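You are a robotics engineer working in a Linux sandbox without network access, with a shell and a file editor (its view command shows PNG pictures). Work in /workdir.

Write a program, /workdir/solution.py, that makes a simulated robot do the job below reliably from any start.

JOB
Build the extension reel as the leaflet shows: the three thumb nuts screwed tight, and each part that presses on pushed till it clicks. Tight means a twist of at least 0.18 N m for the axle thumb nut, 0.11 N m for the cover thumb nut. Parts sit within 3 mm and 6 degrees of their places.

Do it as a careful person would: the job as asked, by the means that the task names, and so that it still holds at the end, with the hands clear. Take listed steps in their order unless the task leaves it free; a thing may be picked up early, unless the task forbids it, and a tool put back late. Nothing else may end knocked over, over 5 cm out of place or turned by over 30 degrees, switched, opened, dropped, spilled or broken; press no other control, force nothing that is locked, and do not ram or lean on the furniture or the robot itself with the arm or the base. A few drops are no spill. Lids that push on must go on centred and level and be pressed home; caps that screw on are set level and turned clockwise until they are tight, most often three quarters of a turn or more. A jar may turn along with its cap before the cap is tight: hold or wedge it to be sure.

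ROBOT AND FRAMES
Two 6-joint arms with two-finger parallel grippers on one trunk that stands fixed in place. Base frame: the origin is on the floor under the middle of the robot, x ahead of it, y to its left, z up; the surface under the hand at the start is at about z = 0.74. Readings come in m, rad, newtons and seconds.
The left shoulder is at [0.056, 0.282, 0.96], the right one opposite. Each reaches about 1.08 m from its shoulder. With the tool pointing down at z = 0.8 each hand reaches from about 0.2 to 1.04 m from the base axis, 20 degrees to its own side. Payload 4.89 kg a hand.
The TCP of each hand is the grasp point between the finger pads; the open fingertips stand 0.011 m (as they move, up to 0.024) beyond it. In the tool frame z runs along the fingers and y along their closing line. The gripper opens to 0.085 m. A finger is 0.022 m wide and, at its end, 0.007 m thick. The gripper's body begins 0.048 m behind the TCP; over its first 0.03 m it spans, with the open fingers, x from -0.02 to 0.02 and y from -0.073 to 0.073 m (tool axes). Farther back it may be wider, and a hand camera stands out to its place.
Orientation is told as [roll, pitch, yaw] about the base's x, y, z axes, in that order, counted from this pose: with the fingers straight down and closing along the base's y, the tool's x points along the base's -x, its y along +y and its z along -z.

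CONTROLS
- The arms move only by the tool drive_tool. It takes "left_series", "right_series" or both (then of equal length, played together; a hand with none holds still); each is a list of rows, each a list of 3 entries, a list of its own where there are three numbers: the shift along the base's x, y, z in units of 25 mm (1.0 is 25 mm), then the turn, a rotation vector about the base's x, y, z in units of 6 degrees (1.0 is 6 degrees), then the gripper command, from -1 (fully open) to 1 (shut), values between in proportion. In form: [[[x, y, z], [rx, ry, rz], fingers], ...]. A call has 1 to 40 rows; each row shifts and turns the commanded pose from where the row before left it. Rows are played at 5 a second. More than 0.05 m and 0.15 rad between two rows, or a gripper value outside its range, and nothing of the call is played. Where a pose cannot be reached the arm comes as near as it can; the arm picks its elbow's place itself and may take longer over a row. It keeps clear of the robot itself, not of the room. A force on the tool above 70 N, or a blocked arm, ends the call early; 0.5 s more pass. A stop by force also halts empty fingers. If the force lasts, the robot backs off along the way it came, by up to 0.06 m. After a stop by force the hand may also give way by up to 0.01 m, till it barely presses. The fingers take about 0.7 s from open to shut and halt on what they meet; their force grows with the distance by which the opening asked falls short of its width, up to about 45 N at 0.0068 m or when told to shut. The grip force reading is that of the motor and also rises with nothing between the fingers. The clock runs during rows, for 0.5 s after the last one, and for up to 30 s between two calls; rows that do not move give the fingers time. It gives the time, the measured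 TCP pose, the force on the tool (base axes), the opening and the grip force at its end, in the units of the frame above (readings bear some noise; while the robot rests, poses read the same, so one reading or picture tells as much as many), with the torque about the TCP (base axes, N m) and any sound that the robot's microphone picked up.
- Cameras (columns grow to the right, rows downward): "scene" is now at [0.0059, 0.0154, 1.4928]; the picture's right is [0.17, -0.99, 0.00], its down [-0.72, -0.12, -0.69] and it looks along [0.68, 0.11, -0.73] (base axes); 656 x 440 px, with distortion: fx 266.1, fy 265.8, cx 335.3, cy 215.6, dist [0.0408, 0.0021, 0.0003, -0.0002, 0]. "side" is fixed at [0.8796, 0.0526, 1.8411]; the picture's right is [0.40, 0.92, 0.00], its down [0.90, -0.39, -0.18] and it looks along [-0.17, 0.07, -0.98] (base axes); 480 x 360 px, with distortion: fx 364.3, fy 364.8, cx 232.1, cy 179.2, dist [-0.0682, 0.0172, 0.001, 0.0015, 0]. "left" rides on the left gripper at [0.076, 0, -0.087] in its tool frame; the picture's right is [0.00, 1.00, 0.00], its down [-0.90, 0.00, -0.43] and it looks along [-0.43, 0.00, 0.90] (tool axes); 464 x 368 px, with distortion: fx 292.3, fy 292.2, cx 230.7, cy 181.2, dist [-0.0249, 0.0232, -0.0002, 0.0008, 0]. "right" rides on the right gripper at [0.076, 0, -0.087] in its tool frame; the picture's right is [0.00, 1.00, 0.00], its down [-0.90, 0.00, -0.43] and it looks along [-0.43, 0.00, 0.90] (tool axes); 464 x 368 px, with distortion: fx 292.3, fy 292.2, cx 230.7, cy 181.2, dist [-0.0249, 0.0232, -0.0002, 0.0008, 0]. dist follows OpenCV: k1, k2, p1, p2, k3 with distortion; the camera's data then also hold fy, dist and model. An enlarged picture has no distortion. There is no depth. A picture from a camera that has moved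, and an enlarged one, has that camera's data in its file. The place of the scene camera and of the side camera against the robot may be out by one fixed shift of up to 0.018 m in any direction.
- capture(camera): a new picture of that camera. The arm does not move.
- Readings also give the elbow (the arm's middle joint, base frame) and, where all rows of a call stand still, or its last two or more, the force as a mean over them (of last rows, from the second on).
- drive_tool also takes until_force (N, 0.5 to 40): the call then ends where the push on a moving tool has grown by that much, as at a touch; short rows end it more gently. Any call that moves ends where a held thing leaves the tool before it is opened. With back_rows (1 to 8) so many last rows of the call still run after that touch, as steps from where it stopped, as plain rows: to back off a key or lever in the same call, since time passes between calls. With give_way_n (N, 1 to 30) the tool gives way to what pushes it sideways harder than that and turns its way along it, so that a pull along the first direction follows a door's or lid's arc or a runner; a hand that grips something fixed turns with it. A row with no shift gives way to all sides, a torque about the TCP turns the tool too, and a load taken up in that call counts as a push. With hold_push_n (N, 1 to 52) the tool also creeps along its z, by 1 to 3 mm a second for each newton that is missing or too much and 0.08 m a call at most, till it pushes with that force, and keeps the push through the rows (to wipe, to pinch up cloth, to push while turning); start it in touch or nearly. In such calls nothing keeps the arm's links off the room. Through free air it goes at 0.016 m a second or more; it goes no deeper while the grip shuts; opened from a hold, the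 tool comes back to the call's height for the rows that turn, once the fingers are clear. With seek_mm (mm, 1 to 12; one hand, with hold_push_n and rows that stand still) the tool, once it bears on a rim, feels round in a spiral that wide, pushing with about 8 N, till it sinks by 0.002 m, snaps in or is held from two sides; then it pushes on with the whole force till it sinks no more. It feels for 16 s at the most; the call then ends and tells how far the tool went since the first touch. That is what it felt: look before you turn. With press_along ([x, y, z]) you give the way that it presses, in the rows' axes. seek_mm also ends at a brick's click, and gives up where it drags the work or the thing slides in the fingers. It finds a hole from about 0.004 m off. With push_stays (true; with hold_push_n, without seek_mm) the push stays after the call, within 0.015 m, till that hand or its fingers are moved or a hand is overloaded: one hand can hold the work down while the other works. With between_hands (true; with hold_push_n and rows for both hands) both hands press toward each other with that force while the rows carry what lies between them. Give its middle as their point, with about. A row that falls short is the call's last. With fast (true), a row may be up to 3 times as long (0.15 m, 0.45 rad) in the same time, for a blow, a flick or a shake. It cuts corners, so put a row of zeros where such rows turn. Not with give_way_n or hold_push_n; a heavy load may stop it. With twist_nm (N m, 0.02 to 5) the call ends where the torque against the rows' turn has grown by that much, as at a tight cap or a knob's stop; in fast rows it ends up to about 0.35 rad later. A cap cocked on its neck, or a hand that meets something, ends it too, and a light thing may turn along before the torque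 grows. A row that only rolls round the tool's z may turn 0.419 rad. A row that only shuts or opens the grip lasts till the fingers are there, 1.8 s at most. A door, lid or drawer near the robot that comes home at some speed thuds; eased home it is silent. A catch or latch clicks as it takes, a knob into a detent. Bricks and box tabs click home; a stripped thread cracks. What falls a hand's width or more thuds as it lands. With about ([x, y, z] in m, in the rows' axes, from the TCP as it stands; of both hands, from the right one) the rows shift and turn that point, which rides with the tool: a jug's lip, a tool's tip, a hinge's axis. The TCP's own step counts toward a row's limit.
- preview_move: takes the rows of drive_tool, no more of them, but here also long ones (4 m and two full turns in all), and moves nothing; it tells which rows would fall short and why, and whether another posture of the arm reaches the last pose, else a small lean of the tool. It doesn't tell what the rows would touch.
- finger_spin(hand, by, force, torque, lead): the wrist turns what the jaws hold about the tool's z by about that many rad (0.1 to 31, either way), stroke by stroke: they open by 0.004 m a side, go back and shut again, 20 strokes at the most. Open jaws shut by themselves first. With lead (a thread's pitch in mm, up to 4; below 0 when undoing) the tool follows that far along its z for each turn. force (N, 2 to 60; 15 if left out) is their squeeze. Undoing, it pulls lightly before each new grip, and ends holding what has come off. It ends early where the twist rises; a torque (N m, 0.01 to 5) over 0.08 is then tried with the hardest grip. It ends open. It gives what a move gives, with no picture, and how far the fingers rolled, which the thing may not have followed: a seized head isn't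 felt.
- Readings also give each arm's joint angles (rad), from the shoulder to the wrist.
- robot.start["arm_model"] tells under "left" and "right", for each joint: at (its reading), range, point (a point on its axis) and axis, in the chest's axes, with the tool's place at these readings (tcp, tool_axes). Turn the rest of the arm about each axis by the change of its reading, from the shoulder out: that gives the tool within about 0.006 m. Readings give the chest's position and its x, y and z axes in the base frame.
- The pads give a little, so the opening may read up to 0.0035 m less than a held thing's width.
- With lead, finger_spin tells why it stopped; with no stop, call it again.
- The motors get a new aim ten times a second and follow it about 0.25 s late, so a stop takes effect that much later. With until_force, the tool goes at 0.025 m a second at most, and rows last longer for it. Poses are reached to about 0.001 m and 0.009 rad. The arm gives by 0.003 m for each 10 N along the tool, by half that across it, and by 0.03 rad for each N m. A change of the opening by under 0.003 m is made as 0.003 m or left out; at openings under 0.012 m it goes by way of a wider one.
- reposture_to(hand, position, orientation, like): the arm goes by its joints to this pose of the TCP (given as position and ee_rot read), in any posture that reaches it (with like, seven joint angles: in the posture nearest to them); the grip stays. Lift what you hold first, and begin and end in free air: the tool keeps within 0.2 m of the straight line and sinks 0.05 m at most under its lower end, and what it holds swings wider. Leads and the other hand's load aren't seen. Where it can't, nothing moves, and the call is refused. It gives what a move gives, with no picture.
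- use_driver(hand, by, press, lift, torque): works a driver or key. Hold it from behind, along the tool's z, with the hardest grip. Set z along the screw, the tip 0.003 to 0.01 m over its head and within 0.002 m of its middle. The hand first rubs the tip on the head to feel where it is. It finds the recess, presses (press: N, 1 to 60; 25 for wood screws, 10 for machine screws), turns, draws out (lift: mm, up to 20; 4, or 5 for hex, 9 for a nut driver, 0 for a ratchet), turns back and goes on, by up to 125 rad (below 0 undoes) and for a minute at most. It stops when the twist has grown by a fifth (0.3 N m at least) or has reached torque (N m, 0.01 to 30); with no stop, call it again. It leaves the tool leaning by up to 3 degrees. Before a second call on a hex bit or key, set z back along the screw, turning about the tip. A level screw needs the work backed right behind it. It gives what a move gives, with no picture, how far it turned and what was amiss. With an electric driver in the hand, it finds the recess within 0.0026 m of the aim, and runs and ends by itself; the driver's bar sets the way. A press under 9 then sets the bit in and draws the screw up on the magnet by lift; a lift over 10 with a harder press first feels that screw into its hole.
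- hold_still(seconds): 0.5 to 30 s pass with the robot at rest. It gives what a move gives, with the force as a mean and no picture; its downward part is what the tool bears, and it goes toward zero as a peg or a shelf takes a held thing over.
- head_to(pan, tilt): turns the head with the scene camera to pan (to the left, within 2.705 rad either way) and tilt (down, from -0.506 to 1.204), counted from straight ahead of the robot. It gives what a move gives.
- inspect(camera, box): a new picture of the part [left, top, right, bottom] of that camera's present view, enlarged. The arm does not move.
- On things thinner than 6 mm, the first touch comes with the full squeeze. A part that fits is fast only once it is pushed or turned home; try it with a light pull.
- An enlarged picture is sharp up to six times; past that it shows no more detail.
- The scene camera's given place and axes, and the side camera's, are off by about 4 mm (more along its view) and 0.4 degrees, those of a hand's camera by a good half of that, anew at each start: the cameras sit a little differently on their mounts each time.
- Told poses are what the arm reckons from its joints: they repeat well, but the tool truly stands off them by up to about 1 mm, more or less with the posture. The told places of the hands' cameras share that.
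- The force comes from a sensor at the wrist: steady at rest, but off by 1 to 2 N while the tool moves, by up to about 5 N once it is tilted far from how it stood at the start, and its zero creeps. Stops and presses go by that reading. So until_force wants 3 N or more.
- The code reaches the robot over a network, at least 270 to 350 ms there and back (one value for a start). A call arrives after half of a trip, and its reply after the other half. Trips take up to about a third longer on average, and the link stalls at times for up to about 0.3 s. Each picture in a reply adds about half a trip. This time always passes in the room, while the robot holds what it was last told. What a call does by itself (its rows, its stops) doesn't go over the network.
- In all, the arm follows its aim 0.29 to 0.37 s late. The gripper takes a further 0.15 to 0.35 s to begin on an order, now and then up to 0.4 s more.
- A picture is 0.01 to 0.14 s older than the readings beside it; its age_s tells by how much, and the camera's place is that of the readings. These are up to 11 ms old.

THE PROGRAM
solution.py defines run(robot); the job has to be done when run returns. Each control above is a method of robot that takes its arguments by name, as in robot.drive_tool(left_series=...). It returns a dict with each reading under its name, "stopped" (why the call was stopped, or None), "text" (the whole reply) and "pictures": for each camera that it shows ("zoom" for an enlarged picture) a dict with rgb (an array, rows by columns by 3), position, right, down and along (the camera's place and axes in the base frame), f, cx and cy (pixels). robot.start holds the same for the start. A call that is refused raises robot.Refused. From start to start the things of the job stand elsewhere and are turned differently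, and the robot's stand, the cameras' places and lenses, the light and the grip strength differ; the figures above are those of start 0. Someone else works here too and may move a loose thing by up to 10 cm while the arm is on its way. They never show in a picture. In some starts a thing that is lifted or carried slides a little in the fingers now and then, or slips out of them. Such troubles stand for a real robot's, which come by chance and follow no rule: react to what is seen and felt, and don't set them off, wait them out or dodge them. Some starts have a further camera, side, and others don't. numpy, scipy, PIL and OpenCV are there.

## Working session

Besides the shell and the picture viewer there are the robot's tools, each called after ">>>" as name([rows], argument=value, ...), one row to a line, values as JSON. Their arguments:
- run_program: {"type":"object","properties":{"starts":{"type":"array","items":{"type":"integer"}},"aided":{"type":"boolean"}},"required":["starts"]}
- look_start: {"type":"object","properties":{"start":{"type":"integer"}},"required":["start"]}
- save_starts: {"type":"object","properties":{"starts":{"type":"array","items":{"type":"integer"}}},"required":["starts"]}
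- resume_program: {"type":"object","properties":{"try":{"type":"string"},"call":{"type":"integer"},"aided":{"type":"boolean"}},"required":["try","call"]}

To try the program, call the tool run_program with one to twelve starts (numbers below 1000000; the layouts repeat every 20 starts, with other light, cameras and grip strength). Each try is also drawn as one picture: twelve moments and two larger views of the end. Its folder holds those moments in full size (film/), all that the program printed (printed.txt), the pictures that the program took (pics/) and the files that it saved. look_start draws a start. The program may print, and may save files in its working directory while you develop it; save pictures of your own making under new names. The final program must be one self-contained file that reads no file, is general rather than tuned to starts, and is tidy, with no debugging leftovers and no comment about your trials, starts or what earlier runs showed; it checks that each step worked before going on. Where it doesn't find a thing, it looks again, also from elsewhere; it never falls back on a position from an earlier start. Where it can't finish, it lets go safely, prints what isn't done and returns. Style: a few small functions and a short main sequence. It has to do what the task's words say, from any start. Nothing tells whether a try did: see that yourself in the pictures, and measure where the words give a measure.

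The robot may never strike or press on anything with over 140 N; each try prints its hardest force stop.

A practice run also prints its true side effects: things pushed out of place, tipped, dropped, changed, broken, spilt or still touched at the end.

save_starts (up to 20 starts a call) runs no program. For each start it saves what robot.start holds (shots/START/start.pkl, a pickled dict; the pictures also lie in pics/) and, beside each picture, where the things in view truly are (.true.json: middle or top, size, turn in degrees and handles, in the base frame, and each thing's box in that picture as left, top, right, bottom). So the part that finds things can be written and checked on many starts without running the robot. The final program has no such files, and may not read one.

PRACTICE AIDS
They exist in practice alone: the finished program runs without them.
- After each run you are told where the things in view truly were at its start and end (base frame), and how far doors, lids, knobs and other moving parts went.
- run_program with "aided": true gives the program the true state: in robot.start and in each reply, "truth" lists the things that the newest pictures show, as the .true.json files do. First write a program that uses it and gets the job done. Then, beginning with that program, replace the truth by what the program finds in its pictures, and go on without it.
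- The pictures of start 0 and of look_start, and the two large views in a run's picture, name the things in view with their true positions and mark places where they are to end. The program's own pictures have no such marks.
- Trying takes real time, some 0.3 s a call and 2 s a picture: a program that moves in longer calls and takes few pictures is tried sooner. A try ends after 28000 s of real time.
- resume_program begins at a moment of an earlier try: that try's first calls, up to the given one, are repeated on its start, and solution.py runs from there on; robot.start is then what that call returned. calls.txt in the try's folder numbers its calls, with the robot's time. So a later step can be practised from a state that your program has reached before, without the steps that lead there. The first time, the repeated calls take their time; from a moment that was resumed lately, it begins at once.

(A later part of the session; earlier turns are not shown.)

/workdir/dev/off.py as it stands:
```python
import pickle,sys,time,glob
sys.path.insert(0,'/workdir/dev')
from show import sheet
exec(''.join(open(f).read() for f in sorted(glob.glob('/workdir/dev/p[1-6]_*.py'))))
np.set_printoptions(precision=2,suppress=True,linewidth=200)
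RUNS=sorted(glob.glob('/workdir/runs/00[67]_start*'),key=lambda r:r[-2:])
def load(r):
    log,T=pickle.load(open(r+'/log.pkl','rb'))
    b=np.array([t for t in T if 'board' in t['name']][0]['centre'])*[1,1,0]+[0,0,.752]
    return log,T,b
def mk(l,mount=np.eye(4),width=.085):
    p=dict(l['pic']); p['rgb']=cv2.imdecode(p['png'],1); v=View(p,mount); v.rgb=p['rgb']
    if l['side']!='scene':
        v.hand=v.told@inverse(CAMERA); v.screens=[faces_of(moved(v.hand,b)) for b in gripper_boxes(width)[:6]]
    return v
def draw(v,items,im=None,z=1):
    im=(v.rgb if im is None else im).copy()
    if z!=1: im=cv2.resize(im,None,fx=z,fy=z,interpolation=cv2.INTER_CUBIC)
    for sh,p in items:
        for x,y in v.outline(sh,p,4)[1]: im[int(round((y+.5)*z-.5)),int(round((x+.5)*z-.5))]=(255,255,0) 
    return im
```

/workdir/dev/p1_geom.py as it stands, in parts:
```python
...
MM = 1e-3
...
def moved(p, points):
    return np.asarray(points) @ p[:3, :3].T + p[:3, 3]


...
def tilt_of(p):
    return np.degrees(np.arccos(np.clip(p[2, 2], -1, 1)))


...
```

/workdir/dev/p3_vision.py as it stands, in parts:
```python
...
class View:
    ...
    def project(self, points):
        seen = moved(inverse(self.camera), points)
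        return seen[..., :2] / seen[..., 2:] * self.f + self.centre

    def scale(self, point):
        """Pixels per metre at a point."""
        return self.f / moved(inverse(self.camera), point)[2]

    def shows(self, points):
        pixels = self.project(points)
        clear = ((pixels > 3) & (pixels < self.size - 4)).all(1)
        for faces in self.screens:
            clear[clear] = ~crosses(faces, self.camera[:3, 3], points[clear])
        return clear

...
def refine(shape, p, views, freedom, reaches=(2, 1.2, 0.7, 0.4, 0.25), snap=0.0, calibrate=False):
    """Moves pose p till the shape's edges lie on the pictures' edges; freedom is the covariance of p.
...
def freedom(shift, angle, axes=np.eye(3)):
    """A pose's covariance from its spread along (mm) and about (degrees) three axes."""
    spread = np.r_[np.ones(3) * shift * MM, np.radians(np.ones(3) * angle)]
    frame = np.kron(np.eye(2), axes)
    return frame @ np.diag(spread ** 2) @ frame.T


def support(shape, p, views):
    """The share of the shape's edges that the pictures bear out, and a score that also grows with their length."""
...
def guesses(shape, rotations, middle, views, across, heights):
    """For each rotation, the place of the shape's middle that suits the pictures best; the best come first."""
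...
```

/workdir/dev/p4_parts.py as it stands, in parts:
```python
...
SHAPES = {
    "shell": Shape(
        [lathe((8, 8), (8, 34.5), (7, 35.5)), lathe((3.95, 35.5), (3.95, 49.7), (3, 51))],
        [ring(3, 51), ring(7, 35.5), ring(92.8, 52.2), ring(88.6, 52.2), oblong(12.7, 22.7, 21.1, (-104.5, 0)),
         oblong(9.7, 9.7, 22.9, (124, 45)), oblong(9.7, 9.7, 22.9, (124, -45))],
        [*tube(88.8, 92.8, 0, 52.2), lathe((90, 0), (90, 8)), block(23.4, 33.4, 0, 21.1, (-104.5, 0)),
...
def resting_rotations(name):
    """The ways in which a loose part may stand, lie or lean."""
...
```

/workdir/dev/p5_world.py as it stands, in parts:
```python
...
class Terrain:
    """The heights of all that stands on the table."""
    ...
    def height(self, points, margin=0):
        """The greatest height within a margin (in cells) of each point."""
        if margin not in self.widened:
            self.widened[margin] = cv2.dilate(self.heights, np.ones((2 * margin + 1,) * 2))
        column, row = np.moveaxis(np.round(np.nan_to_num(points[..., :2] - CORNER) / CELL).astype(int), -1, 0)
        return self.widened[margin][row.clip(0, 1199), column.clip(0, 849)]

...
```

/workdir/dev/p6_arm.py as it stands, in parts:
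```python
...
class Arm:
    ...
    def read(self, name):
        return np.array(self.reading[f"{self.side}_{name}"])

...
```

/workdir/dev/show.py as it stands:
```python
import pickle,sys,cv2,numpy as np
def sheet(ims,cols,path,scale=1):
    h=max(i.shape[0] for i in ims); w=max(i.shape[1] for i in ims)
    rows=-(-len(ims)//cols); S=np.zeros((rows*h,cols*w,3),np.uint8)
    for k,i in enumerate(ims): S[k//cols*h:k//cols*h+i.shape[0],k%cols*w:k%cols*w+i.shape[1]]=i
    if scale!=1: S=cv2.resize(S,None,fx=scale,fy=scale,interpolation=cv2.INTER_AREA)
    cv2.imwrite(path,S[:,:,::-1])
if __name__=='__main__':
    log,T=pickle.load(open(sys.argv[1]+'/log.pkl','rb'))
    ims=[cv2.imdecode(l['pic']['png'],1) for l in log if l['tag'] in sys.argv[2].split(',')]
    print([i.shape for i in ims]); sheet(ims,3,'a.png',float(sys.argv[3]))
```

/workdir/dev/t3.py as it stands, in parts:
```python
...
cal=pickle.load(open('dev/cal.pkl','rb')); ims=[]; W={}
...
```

View /workdir/a.png

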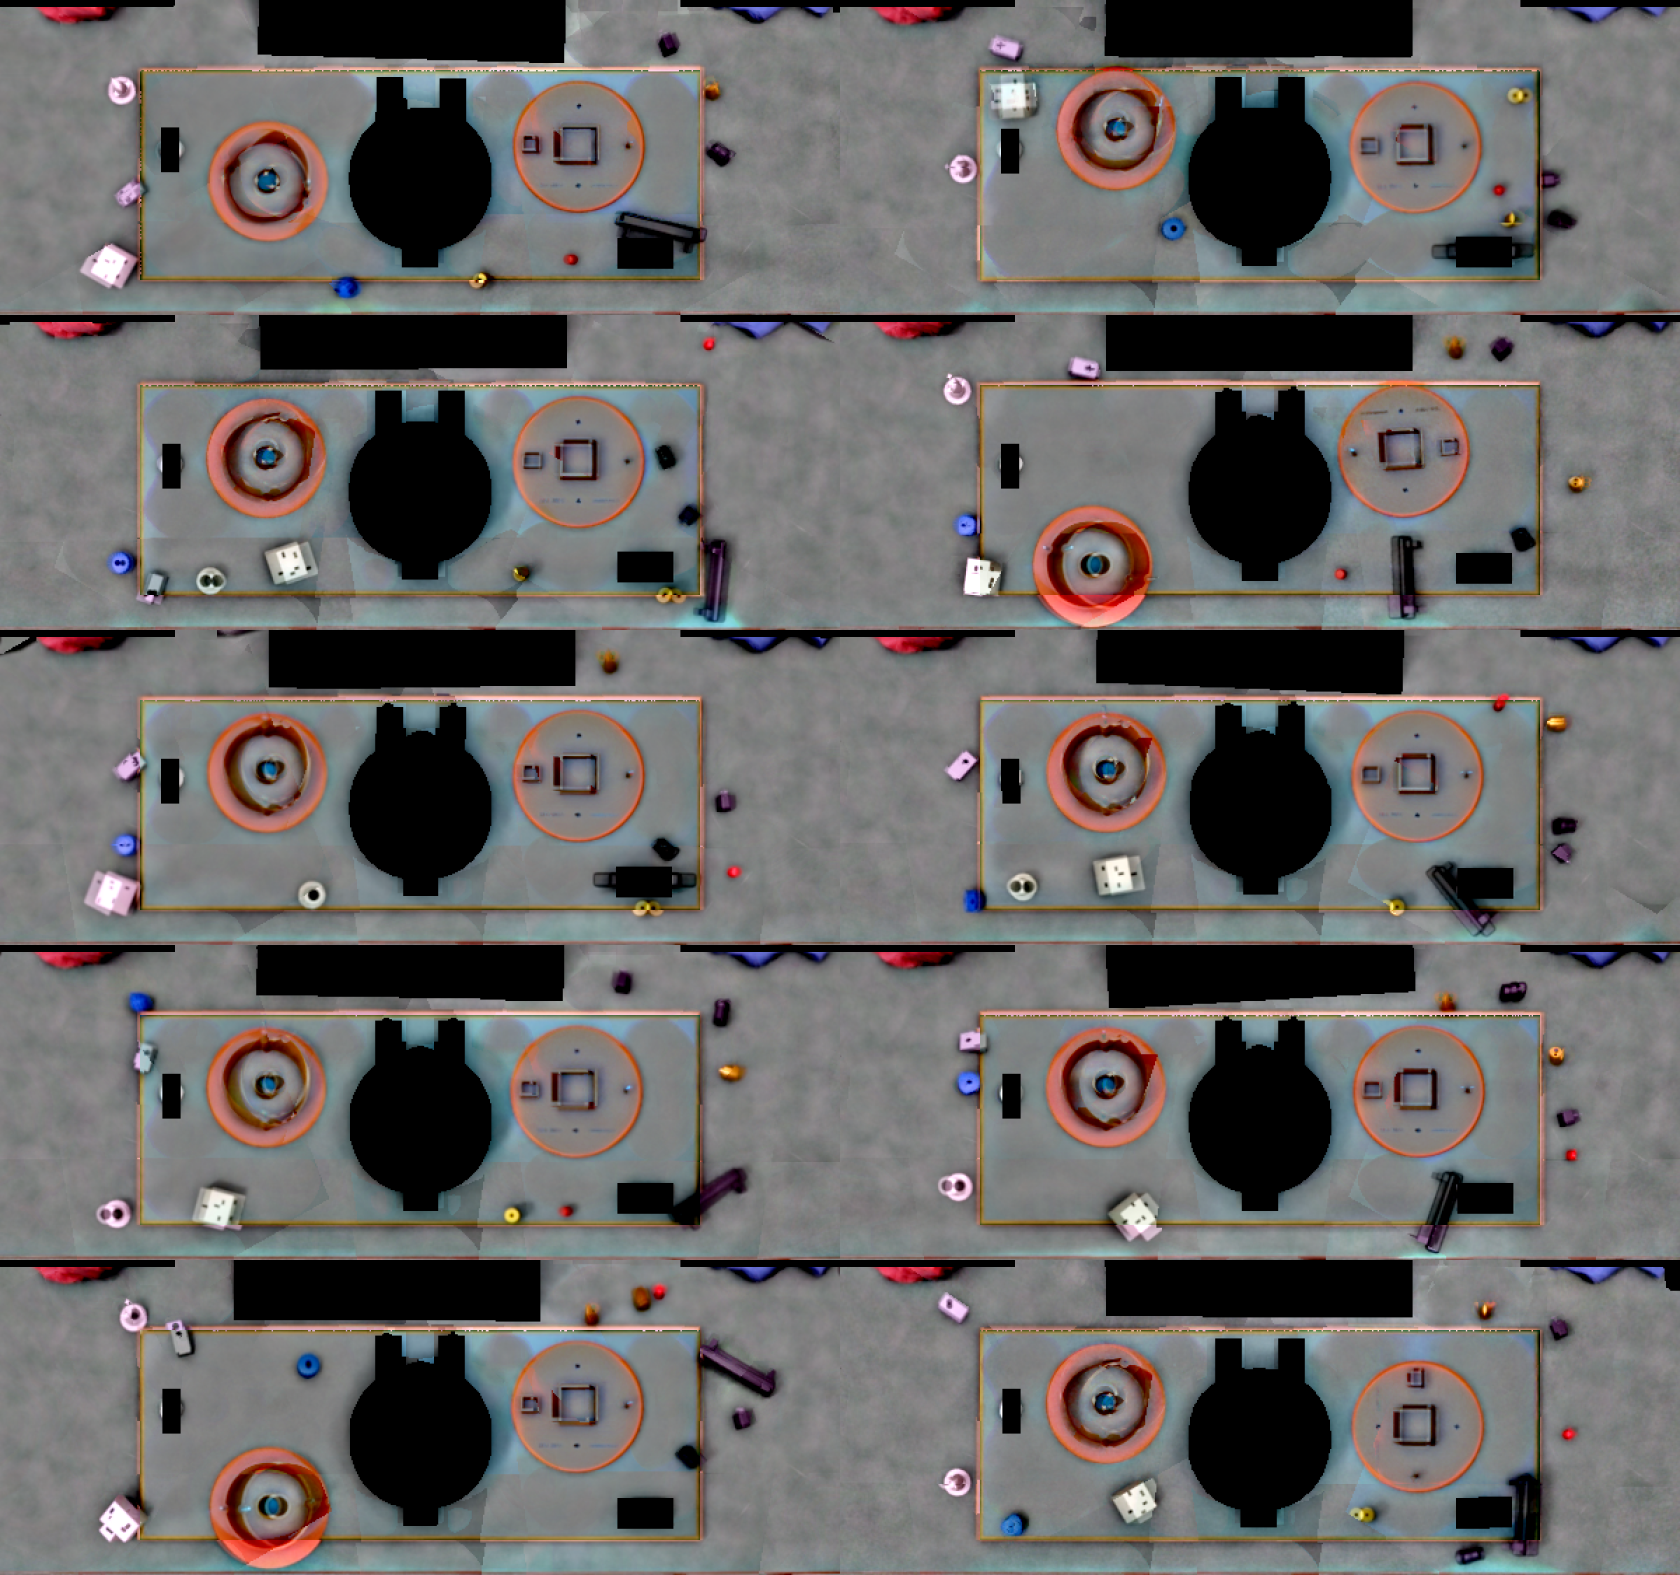

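```bash
cd /workdir; cat > dev/t4.py <<'E'
__name__='x'
exec(open('/workdir/dev/t3.py').read())
W=pickle.load(open('dev/places.pkl','rb')); acc={}
for r in RUNS:
    log,T,b=load(r); V=[mk(l,cal[r,l['side']][0]) for l in log if l['tag']=='survey']
    g=moved(W[r]['board'],np.stack(np.meshgrid(np.arange(.14,-.14,-.01),np.arange(.39,-.39,-.01),0),-1).reshape(-1,3)); ter=Terrain(W[r])
    for v in V:
        ok=v.shows(g)&(ter.height(g,5)<.753)
        if ok.sum()<100: continue
        px=v.project(g[ok]).round().astype(int); L=np.log(v.image+8); cs=L[px[:,1],px[:,0]]; keep=np.abs(cs[:,0]-cs[:,2]+.05)<.25; ref=np.median(cs[keep],0)
        acc.setdefault('board(abs)',[]).append(ref)
        for t in T+[dict(name='table',centre=b+[0,.5,-.012]),dict(name='table',centre=b+[0,-.5,-.012]),dict(name='rest',centre=b+[-.11,-.32,.018])]:
            if t['name'].startswith('reel') and 'drum' not in t['name']: continue
            rad={'table':.05,'rest':.008,'carrying handle':.008}.get(t['name']) or SHAPES[t['name']].radius*.45
            P=np.array(t['centre'])+np.stack(np.meshgrid(*[np.linspace(-rad,rad,7)]*2,0),-1).reshape(-1,3)
            if v.shows(P).all():
                px=v.project(P).round().astype(int); acc.setdefault(t['name'],[]).append(np.median(L[px[:,1],px[:,0]],0)-ref)
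for n,a in acc.items():
    a=np.array(a); f=np.c_[a.mean(1),a[:,0]-a[:,1],a[:,2]-a[:,1]]
    print('%-18s'%n,len(a),np.percentile(f,3,0),np.median(f,0),np.percentile(f,97,0))
E
python3 dev/t4.py
```

```text
board(abs)         80 [ 4.45 -0.07 -0.1 ] [ 4.81 -0.02 -0.02] [5.02 0.01 0.05]
reel drum          18 [-0.5   0.6  -0.36] [-0.41  0.7  -0.24] [-0.26  0.8  -0.18]
axle thumb nut     23 [-0.55 -0.55  0.35] [-0.16 -0.32  0.41] [ 0.03 -0.25  0.5 ]
lead guide         30 [ 0.09  0.   -0.01] [0.19 0.02 0.  ] [0.31 0.03 0.02]
socket module      24 [ 0.43  0.   -0.07] [ 0.53  0.03 -0.05] [ 0.66  0.05 -0.02]
bearing bush       23 [-0.2   0.01 -0.14] [ 0.05  0.04 -0.08] [ 0.44  0.06 -0.04]
axle washer        32 [ 0.38 -0.   -0.03] [0.62 0.04 0.  ] [0.78 0.05 0.04]
table              40 [-0.58 -0.2  -0.23] [-0.38 -0.19 -0.22] [-0.06 -0.16 -0.21]
cover thumb nut    54 [-0.95  0.11 -0.84] [-0.52  0.24 -0.72] [ 0.39  0.31 -0.57]
thermal cutout     37 [-1.04  0.01 -0.04] [-0.82  0.03 -0.02] [-0.41  0.04  0.  ]
reset button       27 [-0.59  0.8  -0.15] [-0.39  1.01 -0.1 ] [-0.16  1.18 -0.04]
crank grip         30 [-1.26 -0.04 -0.11] [-1.    0.01 -0.04] [-0.74  0.06  0.01]
carrying handle    21 [-1.28 -0.08 -0.13] [-0.74  0.03 -0.01] [-0.47  0.07  0.  ]
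rest               20 [-0.64  0.03 -0.47] [-0.11  0.28 -0.46] [-0.07  0.29  0.  ]
drum cover         21 [-0.21  0.64 -0.45] [-0.14  0.75 -0.35] [-0.05  0.79 -0.25]
```

```bash
cd /workdir; cat > dev/t5.py <<'E'
exec(open('/workdir/dev/off.py').read())
cal=pickle.load(open('dev/cal.pkl','rb')); W=pickle.load(open('dev/places.pkl','rb'))
KIN=[('socket module','bearing bush','axle washer','lead guide'),('carrying handle','crank grip','thermal cutout'),('reel drum','drum cover')]
def recognise(name,views,spot):
    shape=SHAPES[name]; across=0.01+0.25*shape.radius
    tries=guesses(shape,resting_rotations(name),spot+[0,0,shape.middle[2]*(shape.radius>.07)-.005],views,across,0.012)[:10]
    k=across/MM/12
    fits=[refine(shape,p,views,freedom(3,10),(2*k,1.2*k,.7*k)) for p in tries]
    fits.sort(key=lambda p:-support(shape,p,views)[1])
    fits=[refine(shape,p,views,freedom(3,10),(1.2,.7,.4,.25)) for p in fits[:4]]
    return max(fits,key=lambda p:support(shape,p,views)[1])
if __name__=='__main__':
  R={}
  for r in RUNS[int(sys.argv[1])::2]:
    log,T,b=load(r); tags=list(dict.fromkeys(l['tag'] for l in log if isinstance(l['tag'],tuple)))
    for tag in tags:
        n,c,spot=tag; t0=time.time(); V=[mk(l,cal[r,l['side']][0]) for l in log if l['tag']==tag]; sh=SHAPES[n]
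        p=recognise(n,V,np.array(spot)); dt=time.time()-t0; t=[t for t in T if tuple(t['centre'])==c][0]; R[r,tag]=p
        P=moved(p,sh.points); e=(moved(p,sh.middle)-c)*1e3; s=support(sh,p,V)
        kin=[(k,support(SHAPES[k],recognise(k,V,np.array(spot)),V)) for K in KIN if n in K for k in K if k!=n and r[-2:] in('20','22')]
        print(r[-2:],'%-16s'%n,e.round(1),'tilt %3.0f (%s) share %.2f score %4.0f %.1fs'%(tilt_of(p),t.get('tilt'),*s,dt),' '.join('%s %.2f/%.0f'%(k[-6:],*v) for k,v in kin))
  pickle.dump(R,open('dev/fits%s.pkl'%sys.argv[1],'wb'))
E
export OMP_NUM_THREADS=1 OPENBLAS_NUM_THREADS=1; (python3 dev/t5.py 0 > o0.txt & python3 dev/t5.py 1 > o1.txt; wait); cat o0.txt o1.txt | sort -k2,3 -s | sed 's/  */ /g'
```

```text
20 axle thumb nut [-2.1 0.8 1.9] tilt 146 (41) share 0.35 score 171 1.3s 
23 axle thumb nut [0.1 1.1 1.6] tilt 168 (0) share 0.38 score 199 1.0s 
26 axle thumb nut [-1.3 -0.2 1.6] tilt 167 (0) share 0.40 score 232 1.0s 
30 axle thumb nut [-0.2 -0.3 -0.4] tilt 40 (39) share 0.81 score 493 1.0s 
37 axle thumb nut [-0.2 0.3 2. ] tilt 161 (0) share 0.39 score 225 1.1s 
22 axle thumb nut [ 0.7 -0. 2.1] tilt 160 (0) share 0.39 score 232 1.1s 
24 axle thumb nut [-0.5 -1.3 1.7] tilt 169 (0) share 0.41 score 250 1.1s 
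28 axle thumb nut [ 0.7 -0.4 -0.6] tilt 52 (52) share 0.80 score 520 1.0s 
35 axle thumb nut [-0.5 0.3 2.8] tilt 162 (0) share 0.40 score 235 1.3s 
39 axle thumb nut [-1.6 -0.9 2.7] tilt 161 (0) share 0.37 score 199 1.1s 
20 axle washer [ 0.3 -0.5 -0.8] tilt 1 (0) share 0.95 score 500 0.9s module 0.35/114 g bush 0.40/289 guide 0.32/70
23 axle washer [ 0.5 0.3 -0.6] tilt 1 (0) share 0.93 score 479 0.8s 
26 axle washer [-1. -0.1 -1. ] tilt 1 (0) share 0.94 score 481 0.7s 
30 axle washer [-0. -0.3 -0.5] tilt 1 (0) share 0.94 score 490 0.7s 
37 axle washer [ 0.6 -0.6 -0.8] tilt 3 (0) share 0.89 score 456 0.7s 
22 axle washer [ 0.9 -0.3 -0.3] tilt 179 (0) share 0.93 score 478 0.6s module 0.37/113 g bush 0.38/243 guide 0.26/10
24 axle washer [ 0.2 -1.3 -1.3] tilt 1 (0) share 0.93 score 478 0.7s 
28 axle washer [ 0.6 -0.7 -0.9] tilt 179 (0) share 0.94 score 488 1.0s 
35 axle washer [ 0.4 0.6 -0.8] tilt 3 (0) share 0.90 score 460 0.8s 
39 axle washer [-0.4 -1.2 -0.7] tilt 179 (0) share 0.93 score 485 0.7s 
20 bearing bush [ 0.3 0.1 -0.3] tilt 0 (0) share 0.87 score 944 1.0s module 0.40/139 washer 0.53/162 guide 0.47/170
23 bearing bush [0.5 0.7 0.4] tilt 1 (0) share 0.81 score 887 1.0s 
26 bearing bush [-0.9 0.2 -0.3] tilt 0 (0) share 0.87 score 958 1.0s 
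30 bearing bush [-0.2 -0. -0.1] tilt 0 (0) share 0.87 score 930 1.1s 
37 bearing bush [ 0.1 -0.3 0.2] tilt 1 (0) share 0.86 score 917 1.1s 
22 bearing bush [ 1.1 0. -0.2] tilt 0 (0) share 0.84 score 888 1.0s module 0.36/118 washer 0.43/108 guide 0.52/201
24 bearing bush [ 0. -1. -0.2] tilt 0 (0) share 0.83 score 862 1.1s 
28 bearing bush [ 0.4 -0.2 -0. ] tilt 0 (0) share 0.82 score 918 1.0s 
35 bearing bush [-0.1 0.9 -0.3] tilt 0 (0) share 0.87 score 930 1.1s 
39 bearing bush [-0.6 -0.8 -0.2] tilt 0 (0) share 0.83 score 862 1.1s 
20 carrying handle [ 0.5 -1.1 -2.1] tilt 86 (90) share 0.63 score 372 1.3s k grip 0.26/7 cutout 0.34/27
23 carrying handle [-2. -2.8 -0.1] tilt 110 (102) share 0.47 score 198 1.4s 
26 carrying handle [ 2.5 -0.2 -2.1] tilt 7 (0) share 0.78 score 389 1.3s 
30 carrying handle [ 0.5 1.9 -3.8] tilt 84 (83) share 0.58 score 300 1.3s 
37 carrying handle [-0.6 0.6 -1.5] tilt 90 (87) share 0.63 score 332 1.3s 
22 carrying handle [ 1.3 0.9 -1.8] tilt 9 (0) share 0.80 score 421 1.3s k grip 0.22/-8 cutout 0.28/10
24 carrying handle [ 0.7 0.3 -2.1] tilt 91 (90) share 0.70 score 431 1.4s 
28 carrying handle [-0. -0.8 -1.7] tilt 97 (90) share 0.65 score 363 1.4s 
35 carrying handle [ 0.1 -0.7 -2. ] tilt 92 (90) share 0.72 score 450 1.4s 
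39 carrying handle [ 1.5 0.5 -2.3] tilt 89 (90) share 0.71 score 418 1.4s 
20 cover thumb nut [ 0.1 -1. -0.5] tilt 0 (0) share 0.78 score 562 1.0s 
20 cover thumb nut [ 0.2 -0.9 -0.5] tilt 0 (0) share 0.86 score 629 1.1s 
23 cover thumb nut [-1. -0.6 -0.6] tilt 0 (0) share 0.80 score 560 1.1s 
23 cover thumb nut [-1. -0.6 -0.7] tilt 0 (0) share 0.89 score 657 1.1s 
26 cover thumb nut [ 0.2 -0.1 -0.3] tilt 0 (0) share 0.75 score 524 1.0s 
26 cover thumb nut [ 0.1 -0.1 -0.3] tilt 0 (0) share 0.86 score 597 1.0s 
30 cover thumb nut [ 0.4 1.6 -0.4] tilt 0 (0) share 0.87 score 650 1.0s 
30 cover thumb nut [ 0.8 1.6 -0.6] tilt 89 (90) share 0.66 score 458 1.0s 
37 cover thumb nut [-1.1 0.4 -0.4] tilt 0 (0) share 0.86 score 613 1.0s 
37 cover thumb nut [-1.4 0.8 -1.2] tilt 90 (90) share 0.66 score 465 1.0s 
22 cover thumb nut [-0.1 0.8 -1. ] tilt 1 (0) share 0.85 score 632 1.1s 
22 cover thumb nut [-0.3 0.8 -0.8] tilt 0 (0) share 0.84 score 623 1.0s 
24 cover thumb nut [-0. 0.6 -0.7] tilt 0 (0) share 0.84 score 569 1.0s 
24 cover thumb nut [ 0.2 0.6 -0.5] tilt 0 (0) share 0.82 score 558 0.9s 
28 cover thumb nut [-0.8 0.6 -0.8] tilt 1 (0) share 0.80 score 571 1.1s 
28 cover thumb nut [-0.8 0.6 -1.2] tilt 90 (90) share 0.66 score 401 1.3s 
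35 cover thumb nut [-0.7 -1.1 -0.4] tilt 0 (0) share 0.82 score 579 1.1s 
35 cover thumb nut [-0.5 -1.3 -0.6] tilt 0 (0) share 0.82 score 573 1.0s 
39 cover thumb nut [ 0.9 0.5 -0.6] tilt 0 (0) share 0.87 score 638 1.1s 
39 cover thumb nut [ 0.9 0.6 -0.4] tilt 0 (0) share 0.86 score 593 0.9s 
20 crank grip [ 0.6 -1.3 -0.5] tilt 86 (86) share 0.71 score 373 0.8s handle 0.43/149 cutout 0.36/78
23 crank grip [-1.3 -0.9 -1.4] tilt 86 (86) share 0.79 score 422 0.9s 
26 crank grip [-0.1 -0.8 -0.8] tilt 86 (86) share 0.71 score 383 0.9s 
30 crank grip [ 1.1 1.3 -0.9] tilt 87 (86) share 0.67 score 335 0.8s 
37 crank grip [-0.4 0.2 -0.8] tilt 86 (86) share 0.72 score 413 0.9s 
22 crank grip [-0.3 1. -0.6] tilt 87 (86) share 0.68 score 348 0.8s handle 0.34/68 cutout 0.46/132
24 crank grip [-0.7 0.1 -1.1] tilt 86 (86) share 0.65 score 309 0.9s 
28 crank grip [-0.6 0.4 -0.7] tilt 85 (85) share 0.71 score 361 0.8s 
35 crank grip [-0.4 -1.1 -0.7] tilt 88 (86) share 0.65 score 359 0.8s 
39 crank grip [ 1.2 0.5 -0.3] tilt 87 (86) share 0.60 score 262 0.9s 
20 drum cover [ 0.4 -0.9 -1.1] tilt 0 (0) share 0.84 score 1299 1.0s l drum 0.28/75
23 drum cover [-1.1 -0.9 -1.4] tilt 0 (0) share 0.85 score 1277 1.0s 
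26 drum cover [ 0.3 -0.1 -0.4] tilt 0 (0) share 0.84 score 1276 0.9s 
30 drum cover [ 0.6 1.8 -1.3] tilt 0 (0) share 0.84 score 1268 1.2s 
37 drum cover [-1.1 0.3 -1.2] tilt 0 (0) share 0.85 score 1286 1.0s 
22 drum cover [-0.6 1.1 -0.9] tilt 0 (0) share 0.84 score 1295 1.2s l drum 0.26/19
24 drum cover [-0.2 0.3 -0.8] tilt 0 (0) share 0.79 score 1149 1.1s 
28 drum cover [-0.9 0.4 -1.3] tilt 0 (0) share 0.85 score 1281 0.9s 
35 drum cover [-0.7 -1.3 -1.4] tilt 0 (0) share 0.84 score 1284 1.1s 
39 drum cover [ 0.9 0.6 -1.1] tilt 0 (0) share 0.84 score 1256 1.1s 
20 lead guide [ 0.7 0.2 -1. ] tilt 108 (108) share 0.79 score 414 1.2s module 0.25/5 g bush 0.31/76 washer 0.44/115
23 lead guide [ 0.6 0.4 -0.9] tilt 89 (90) share 0.73 score 354 1.2s 
26 lead guide [-0.8 0.1 -0.5] tilt 73 (73) share 0.81 score 419 1.3s 
30 lead guide [-0.3 -0.6 -0.8] tilt 90 (90) share 0.76 score 388 1.2s 
37 lead guide [ 0.1 -0.4 -0.2] tilt 90 (90) share 0.81 score 428 1.4s 
22 lead guide [ 1. -0.7 -1.1] tilt 90 (90) share 0.76 score 368 1.2s module 0.29/56 g bush 0.27/34 washer 0.41/93
24 lead guide [ 0. -0.8 -0.5] tilt 90 (90) share 0.76 score 368 1.1s 
28 lead guide [ 0.3 -0.3 -1. ] tilt 90 (90) share 0.79 score 399 1.2s 
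35 lead guide [ 0.6 1.3 -0.1] tilt 117 (117) share 0.74 score 369 1.4s 
39 lead guide [-0.2 -1.3 -0.9] tilt 90 (90) share 0.79 score 391 1.3s 
20 reel drum [ 0. -0.1 -0.8] tilt 0 (0) share 0.86 score 1608 1.5s cover 0.26/18
23 reel drum [ 0.2 0.6 -0.6] tilt 0 (0) share 0.83 score 1515 1.4s 
26 reel drum [-0.9 0.1 -1. ] tilt 0 (0) share 0.84 score 1535 1.4s 
30 reel drum [ 0.1 0.2 -0.5] tilt 0 (0) share 0.84 score 1543 1.5s 
37 reel drum [ 0.4 0. -0.9] tilt 0 (0) share 0.83 score 1549 1.5s 
22 reel drum [ 1.2 -0.2 -1.1] tilt 0 (0) share 0.80 score 1437 1.4s cover 0.26/34
24 reel drum [ 0. -0.9 -0.9] tilt 0 (0) share 0.84 score 1538 1.4s 
28 reel drum [ 0.5 -0.5 -1. ] tilt 0 (0) share 0.83 score 1528 1.5s 
35 reel drum [-0.2 0.9 -0.8] tilt 0 (0) share 0.83 score 1514 1.6s 
39 reel drum [-0.8 -1. -0.9] tilt 0 (0) share 0.82 score 1508 1.6s 
20 reset button [ 0.4 -1. -0.3] tilt 2 (0) share 0.94 score 318 0.6s 
23 reset button [-1.5 -0.7 -0.4] tilt 3 (0) share 0.94 score 290 0.6s 
26 reset button [ 0.9 -0. 0.2] tilt 1 (0) share 0.93 score 295 0.6s 
30 reset button [ 0.6 1.6 -0.3] tilt 3 (0) share 0.94 score 313 0.7s 
37 reset button [-0.9 0.8 -0.4] tilt 0 (0) share 0.89 score 274 0.6s 
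22 reset button [-0.1 1. -0.6] tilt 3 (0) share 0.94 score 283 0.6s 
24 reset button [ 0.4 0.5 -1.9] tilt 178 (0) share 0.71 score 263 0.6s 
28 reset button [-0.6 0.7 -0.3] tilt 1 (0) share 0.86 score 278 0.6s 
35 reset button [-0.3 -0.7 -1.2] tilt 90 (90) share 0.86 score 263 0.8s 
39 reset button [ 0.6 0.3 -0.2] tilt 2 (0) share 0.93 score 287 0.7s 
20 socket module [ 0.2 0.1 -0.9] tilt 0 (0) share 0.89 score 643 1.3s g bush 0.27/27 washer 0.42/76 guide 0.39/90
23 socket module [ 0.5 0.6 -0.9] tilt 1 (0) share 0.81 score 580 1.4s 
26 socket module [-0.7 0.4 -1.2] tilt 16 (16) share 0.87 score 661 1.4s 
30 socket module [ 0.1 0.1 -0.7] tilt 0 (0) share 0.85 score 622 1.4s 
37 socket module [ 0.2 -0.4 -0.6] tilt 14 (14) share 0.85 score 654 1.5s 
22 socket module [ 1.1 0. -0.7] tilt 0 (0) share 0.80 score 572 1.3s g bush 0.21/-34 washer 0.34/46 guide 0.44/118
24 socket module [ 0. -0.8 -1.2] tilt 0 (0) share 0.85 score 618 1.3s 
28 socket module [ 0.5 -0.3 -0.8] tilt 0 (0) share 0.82 score 602 1.4s 
35 socket module [ 0.3 0.7 -1.4] tilt 0 (0) share 0.86 score 627 1.4s 
39 socket module [-1. -0.9 -0.7] tilt 1 (0) share 0.81 score 598 1.5s 
20 thermal cutout [ 0.7 -0.8 -0.6] tilt 90 (90) share 0.73 score 329 1.4s handle 0.43/188 k grip 0.31/57
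23 thermal cutout [-0.8 -0.8 -1.1] tilt 90 (90) share 0.79 score 361 1.2s 
26 thermal cutout [ 1.1 -0.1 -1. ] tilt 90 (90) share 0.79 score 334 1.3s 
30 thermal cutout [ 0.4 1.4 -0.6] tilt 91 (90) share 0.75 score 282 1.3s 
37 thermal cutout [-0.8 -0.1 -1.1] tilt 90 (90) share 0.74 score 287 1.2s 
22 thermal cutout [-0.6 1. -0.8] tilt 90 (90) share 0.72 score 298 1.1s handle 0.46/195 k grip 0.38/126
24 thermal cutout [ 0.2 0.2 -0.4] tilt 90 (90) share 0.74 score 300 1.1s 
28 thermal cutout [-0.9 0.7 -0.6] tilt 90 (90) share 0.75 score 329 1.3s 
35 thermal cutout [-0.7 -1.1 -0.7] tilt 90 (90) share 0.78 score 336 1.2s 
39 thermal cutout [ 1.7 0.9 -0.9] tilt 90 (90) share 0.79 score 340 1.5s 
```

```bash
cd /workdir; cat > dev/t6.py <<'E'
exec(open('/workdir/dev/off.py').read())
cal=pickle.load(open('dev/cal.pkl','rb')); R={**pickle.load(open('dev/fits0.pkl','rb')),**pickle.load(open('dev/fits1.pkl','rb'))}; ims=[]
for a in sys.argv[1:]:
    s,n=a.split(':')
    for (r,tag),p in R.items():
        if r[-2:]==s and n in tag[0]:
            log,T,b=load(r); sh=SHAPES[tag[0]]
            for l in log:
                if l['tag']==tag:
                    v=mk(l,cal[r,l['side']][0]); c=v.project(moved(p,sh.middle)); h=sh.radius*v.scale(p[:3,3])*1.0; z=200/h
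                    im=draw(v,[(sh,p)],(255*(v.rgb/255)**.6).astype('u1'),z); ims.append(cv2.getRectSubPix(im,(400,400),tuple((c+.5)*z)))
            break
sheet(ims,3,'a.png')
E
python3 dev/t6.py 23:axle\ thumb 28:axle\ thumb 26:handle 24:handle
```

```text
(no output)
```

View /workdir/a.png

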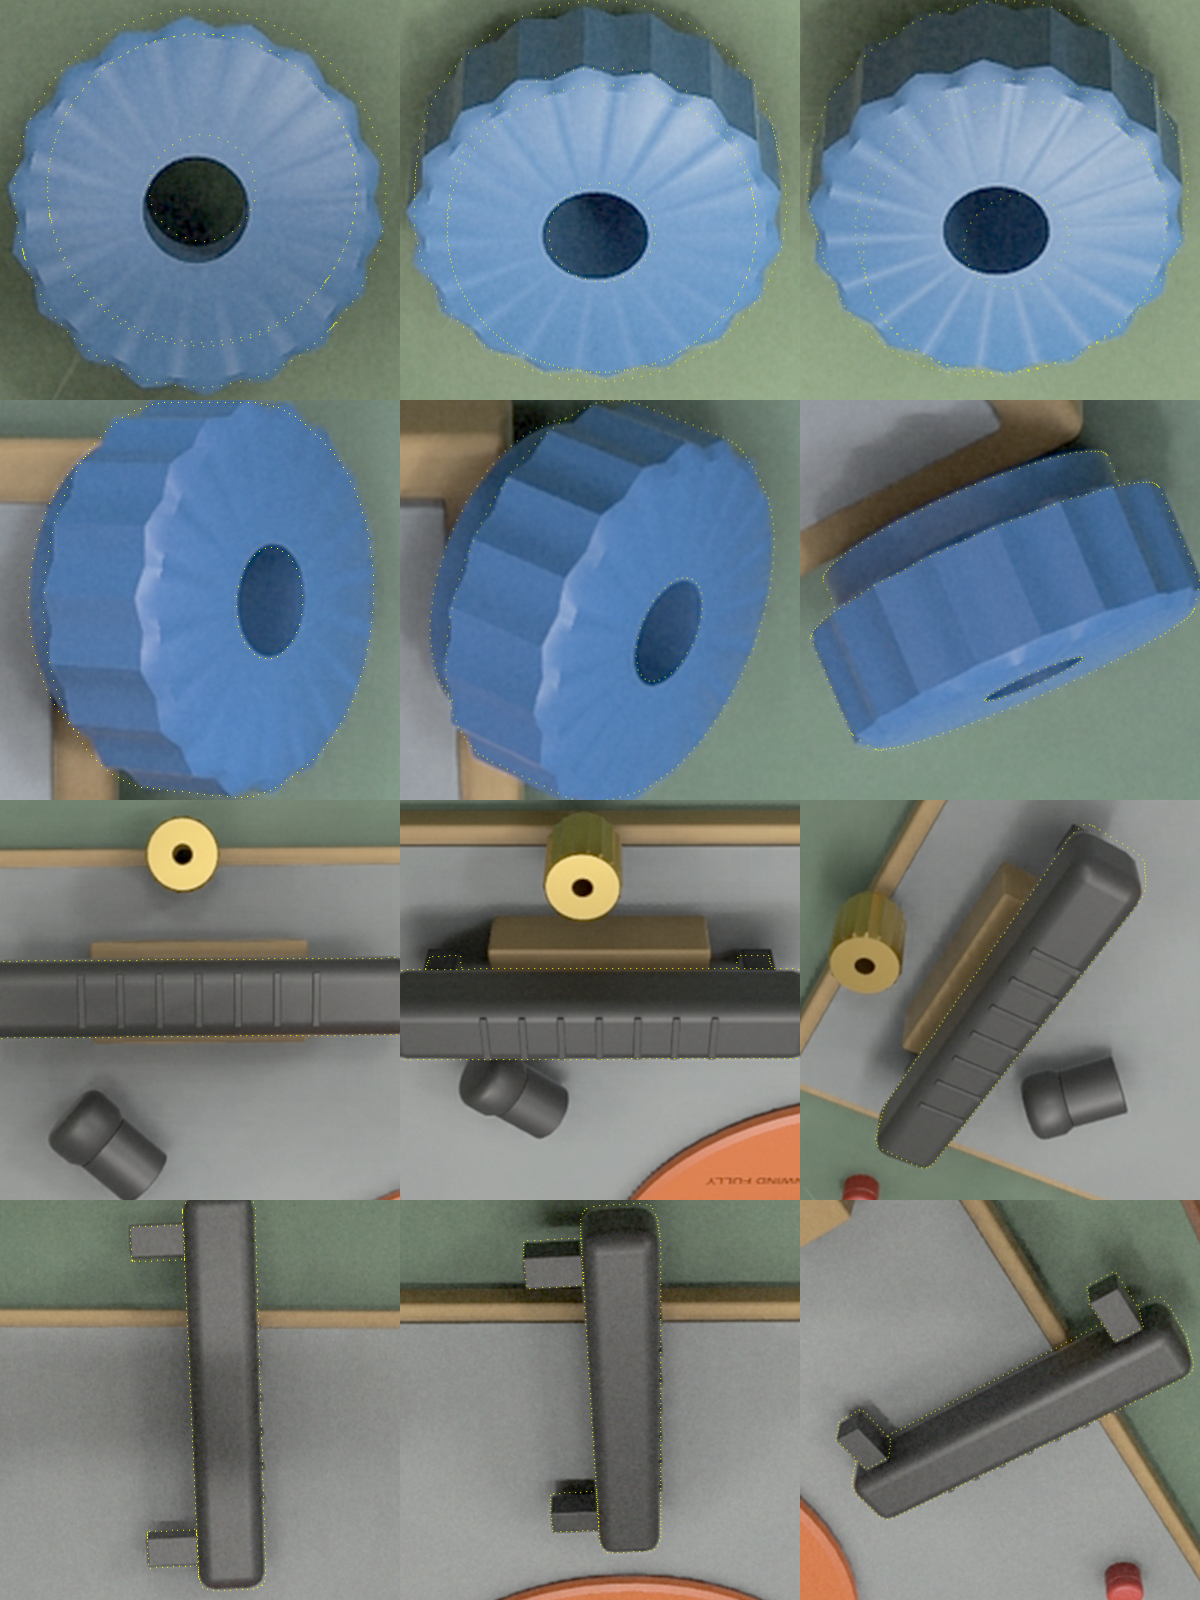

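```bash
cd /workdir; cat dev/measure.py; sed -n 1,25p dev/m5.py
```

```text
# dev tool: joint fit of dimensions, poses and camera mount on logged close-ups
import sys; sys.path.insert(0,'dev')
from p1_geom import *
import pickle
from scipy.optimize import least_squares
np.set_printoptions(precision=3,suppress=True,linewidth=200)
def campose(p):
    R=np.array([p['right'],p['down'],p['along']],float).T; u,_,v=np.linalg.svd(R); return pose(p['position'],u@v)
def proj(p,C,P):
    c=moved(inverse(C),P); return c[:,:2]/c[:,2:]*p['f']+[p['cx'],p['cy']]
def search(img,uv,n,R):
    t=np.c_[-n[:,1],n[:,0]]; s=np.arange(-R-2,R+2.01,0.5)
    prof=0
    for k in(-2,-1,0,1,2):
        q=(uv+k*t*1.2)[:,None]+s[None,:,None]*n[:,None]
        prof=prof+cv2.remap(img,q[...,0].astype('f4'),q[...,1].astype('f4'),cv2.INTER_LINEAR,borderMode=cv2.BORDER_REPLICATE)/5
    g=np.linalg.norm(prof[:,4:]-prof[:,:-4],axis=2); s=s[2:-2]
    pk=(g[:,1:-1]>=g[:,:-2])&(g[:,1:-1]>g[:,2:])
    w=pk*np.sqrt(g[:,1:-1])*np.exp(-0.5*(s[1:-1]/(R*0.8))**2)
    i=w.argmax(1)+1; r=np.arange(len(i)); a,b,c=g[r,i-1],g[r,i],g[r,i+1]
    off=s[i]+0.25*(a-c)/np.minimum(a-2*b+c,-1e-6)*(w.max(1)>0)
    ok=(w.max(1)>0)&(uv>3).all(1)&(uv<np.array(img.shape[1::-1])-4).all(1)
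    return off,ok*b/(b+6)
def samples(sh,eye,sp):
    P,W=sh.edges(eye,sp)
    V=np.vstack(sh.solids+sh.lines)
    return P,W
def overlay(p,C,sh,T,sc=1,gam=0.6):
    im=(255*(p['rgb']/255.)**gam).astype(np.uint8); im=cv2.resize(im,None,fx=sc,fy=sc,interpolation=cv2.INTER_CUBIC)
    eye=moved(inverse(T),C[:3,3]); P,W=sh.edges(eye,np.linalg.norm(eye)/p['f']*6/sc)
    for u,v in (proj(p,C,moved(T,P))+0.5)*sc-0.5:
        cv2.circle(im,(int(round(u*16)),int(round(v*16))),12,(255,0,255),-1,cv2.LINE_AA,4)
    return im
def fit(items,mounts,free_mount=False,ranges=(2,1.4,1,.7,.5,.3,.3),cam=lambda l:campose(l['pic']),pervw=0):
    """items: dict(make,dims,free,T,views,flat)"""
    for R in ranges:
        cols=0; rows=[]
        for it in items: it['c0']=cols; cols+=6+len(it['free'])
        mc={}
        for k in mounts: mc[k]=cols; cols+=6
        for it in items:
            for l in it['views']: l['vc']=cols; cols+=6 if pervw else 0; l.setdefault('dv',np.eye(4))
        ss=[];Js=[];rs=[];ws=[];tag=[]
        for ii,it in enumerate(items):
            sh=it['make'](**it['dims']); T=it['T']; V=np.vstack(sh.solids+sh.lines)
            dV=[]
            for k in it['free']:
                s2=it['make'](**{**it['dims'],k:it['dims'][k]+0.01}); dV.append((np.vstack(s2.solids+s2.lines)-V)/0.01)
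            for l in it['views']:
                p=l['pic']; C=cam(l)@mounts[l['side']]@l['dv']
                img=l.setdefault('img',cv2.GaussianBlur(p['rgb'].astype('f4'),(0,0),0.7))
                eye=moved(inverse(T),C[:3,3]); P,W=sh.edges(eye,np.linalg.norm(eye)/p['f']*4)
                uv=proj(p,C,moved(T,P)); ins=(uv>3).all(1)&(uv<np.array(img.shape[1::-1])-4).all(1); P,W=P[ins],W[ins]
                if not len(P): continue
                Pw=moved(T,P); uv=proj(p,C,Pw); t=proj(p,C,moved(T,P+W*1e-4))-uv; t/=np.linalg.norm(t,axis=1)[:,None]+1e-12; n=np.c_[t[:,1],-t[:,0]]
                ppm=p['f']/np.linalg.norm(C[:3,3]-Pw.mean(0))*MM; Rp=max(2,round(R*ppm)); off,w=search(img,uv,n,Rp); ss.append(np.full(len(P),Rp))
                c=moved(inverse(C),Pw); gc=np.c_[n,-(n*c[:,:2]).sum(1)/c[:,2]]*p['f']/c[:,2:]; g=gc@C[:3,:3].T
                J=np.zeros((len(P),cols)); c0=it['c0']
                J[:,c0:c0+3]=g; J[:,c0+3:c0+6]=np.cross(Pw-T[:3,3],g)
                if dV:
                    d=V[None]-P[:,None]; a=(d*W[:,None]).sum(2); b=np.linalg.norm(d-a[...,None]*W[:,None],axis=2)
                    on=b<2e-7; i1=np.where(on&(a>=0),a,9).argmin(1); i0=np.where(on&(a<0),-a,9).argmin(1); r=np.arange(len(P))
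                    f=(-a[r,i0]/(a[r,i1]-a[r,i0]+1e-12)).clip(0,1)[:,None]
                    for k,dv in enumerate(dV): J[:,c0+6+k]=(((dv[i0]*(1-f)+dv[i1]*f)@T[:3,:3].T)*g).sum(1)
                m=mc[l['side']]; J[:,m:m+3]=-gc; J[:,m+3:m+6]=-np.cross(c,gc)
                if pervw: J[:,l['vc']:l['vc']+6]=J[:,m:m+6]
                Js.append(J);rs.append(off);ws.append(w);tag.append(np.full(len(P),ii))
        J=np.vstack(Js);r=np.concatenate(rs);w0=np.concatenate(ws);tag=np.concatenate(tag)
        pri=np.zeros(cols); pm=np.zeros(cols)
        for it in items:
            c0=it['c0']; pri[c0:c0+3]=1/0.002; pri[c0+3:c0+6]=1/0.05; pri[c0+6:c0+6+len(it['free'])]=1/0.3
            if it.get('flat'): pri[c0+3:c0+5]=1e5
            if it.get('round'): pass
            if 'z' in it: pri[c0+2]=it.get('zw',1e6); pm[c0+2]=it['z']-it['T'][2,3]
            for l in it['views']:
                if pervw: pri[l['vc']:l['vc']+6]=np.r_[[1/0.0001]*3,[1/0.0003]*3]/pervw; pm[l['vc']:l['vc']+6]=-difference(l['dv'],np.eye(4))
        for k in mounts: pri[mc[k]:mc[k]+6]=1/0.003 if free_mount else 1e9
        x=np.zeros(cols)
        for _ in range(6):
            e=r-J@x; w=w0/(1+(e/(0.25*np.concatenate(ss)))**2)
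            x=np.linalg.solve(J.T@(J*w[:,None])+np.diag(pri**2),J.T@(w*r)+pri**2*pm)
        for ii,it in enumerate(items):
            c0=it['c0']; it['T']=nudged(it['T'],x[c0:c0+6])
            for k,nm in enumerate(it['free']): it['dims'][nm]+=x[c0+6+k]
            it['med']=np.median(np.abs(e[(tag==ii)&(w0>0.3)]))
            if pervw:
                for l in it['views']: l['dv']=l['dv']@nudged(np.eye(4),x[l['vc']:l['vc']+6])
        for k in mounts: mounts[k]=mounts[k]@nudged(np.eye(4),x[mc[k]:mc[k]+6])
    return np.median(np.abs(e[w0>0.3]))
def report(it):
    print(it['name'],'at',it['T'][:3,3]*1e3,'tilt %.1f yaw %.2f med %.2f'%(tilt_of(it['T']),np.degrees(yaw_of(it['T'])),it.get('med',0)),{k:round(float(v),2) for k,v in it['dims'].items()})
def sheet(its,mounts,out,ks=(0,1,2),sc=1,cam=lambda l:campose(l['pic'])):
    rows=[]
    for it in its:
        sh=it['make'](**it['dims'])
        rows.append(np.hstack([cv2.resize(overlay(it['views'][k]['pic'],cam(it['views'][k])@mounts[it['views'][k]['side']]@it['views'][k].get('dv',np.eye(4)),sh,it['T'],sc)[::-1,::-1],(int(464*sc),int(368*sc))) for k in ks]))
    cv2.imwrite(out,np.vstack(rows)[:,:,::-1])
import sys; sys.path.insert(0,'dev')
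from m3 import *
D,mounts=pickle.load(open('dev/m4.pkl','rb'))
for it,(d,T) in zip(its,D): it['dims']=d; it['T']=T
shell2=lambda ro,ri,hw,ra,ha,rs,hs,rt,ex,ey,el,ew,eh,gx,gl,gw,gh,rc,fl,bl,bw,e2,e3: Shape([lathe((ra,fl),(ra,ha-1),(rc,ha)),lathe((rs,ha),(rs,hs-1.3),(rt,hs)),block(bl,bw,0,gh,1,(-gx,0)),block(e2,e3,0,eh,1,(88+e2/2,ey)),block(e2,e3,0,eh,1,(88+e2/2,-ey))],[ring(ro,hw),ring(ri,hw),ring(rt,hs),oblong(el,ew,eh,(ex,ey)),oblong(el,ew,eh,(ex,-ey)),oblong(gl,gw,gh,(-gx,0))],[lathe((93,0),(93,44))[:0]] [:0])
sh=its[2]; sh['make']=shell2; sh['dims'].update(ex=122,ey=44.5,eh=25,el=10.6,ew=8.6,fl=6,bl=22.6,bw=32.6,e2=44,e3=19,ro=94,ri=90,hw=46); sh['free']=list(sh['dims'])
print(fit([sh],mounts,False,ranges=(2,2,1.5,1.5,1,1)))
print(fit(its,mounts,True,ranges=(.7,.7,.5,.5,.3,.3)))
for it in its: report(it)
for k in mounts: print(k,difference(mounts[k],np.eye(4))*1e3)
w=[i for i,l in enumerate(its[2]['views']) if l['name']=='axle_wide']; s=[i for i,l in enumerate(its[2]['views']) if l['name']=='shell']
sheet([its[2]],mounts,'a.png',sc=1,ks=(w[0],w[3],2)); sheet([its[2]],mounts,'b.png',sc=1,ks=(s[1],s[3],s[6]))
cv2.imwrite('m.png',np.vstack([cv2.imread(n+'.png') for n in 'ab']))
pickle.dump(([(it['dims'],it['T']) for it in its],mounts),open('dev/m5.pkl','wb'))
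CAMERA = pose([0.0757, 0, -0.0863], turn(Y * -0.4451) @ turn(Z * np.pi / 2))
print('tcp based',fit(its,mounts,True,ranges=(1.5,1,1,.7,.7,.5,.5,.3,.3),cam=lambda l:l['H']@CAMERA))
for it in its: print(it['T'][:3,3]*1e3,it['med'])
for k in mounts: print(k,difference(mounts[k],np.eye(4))*1e3)
```

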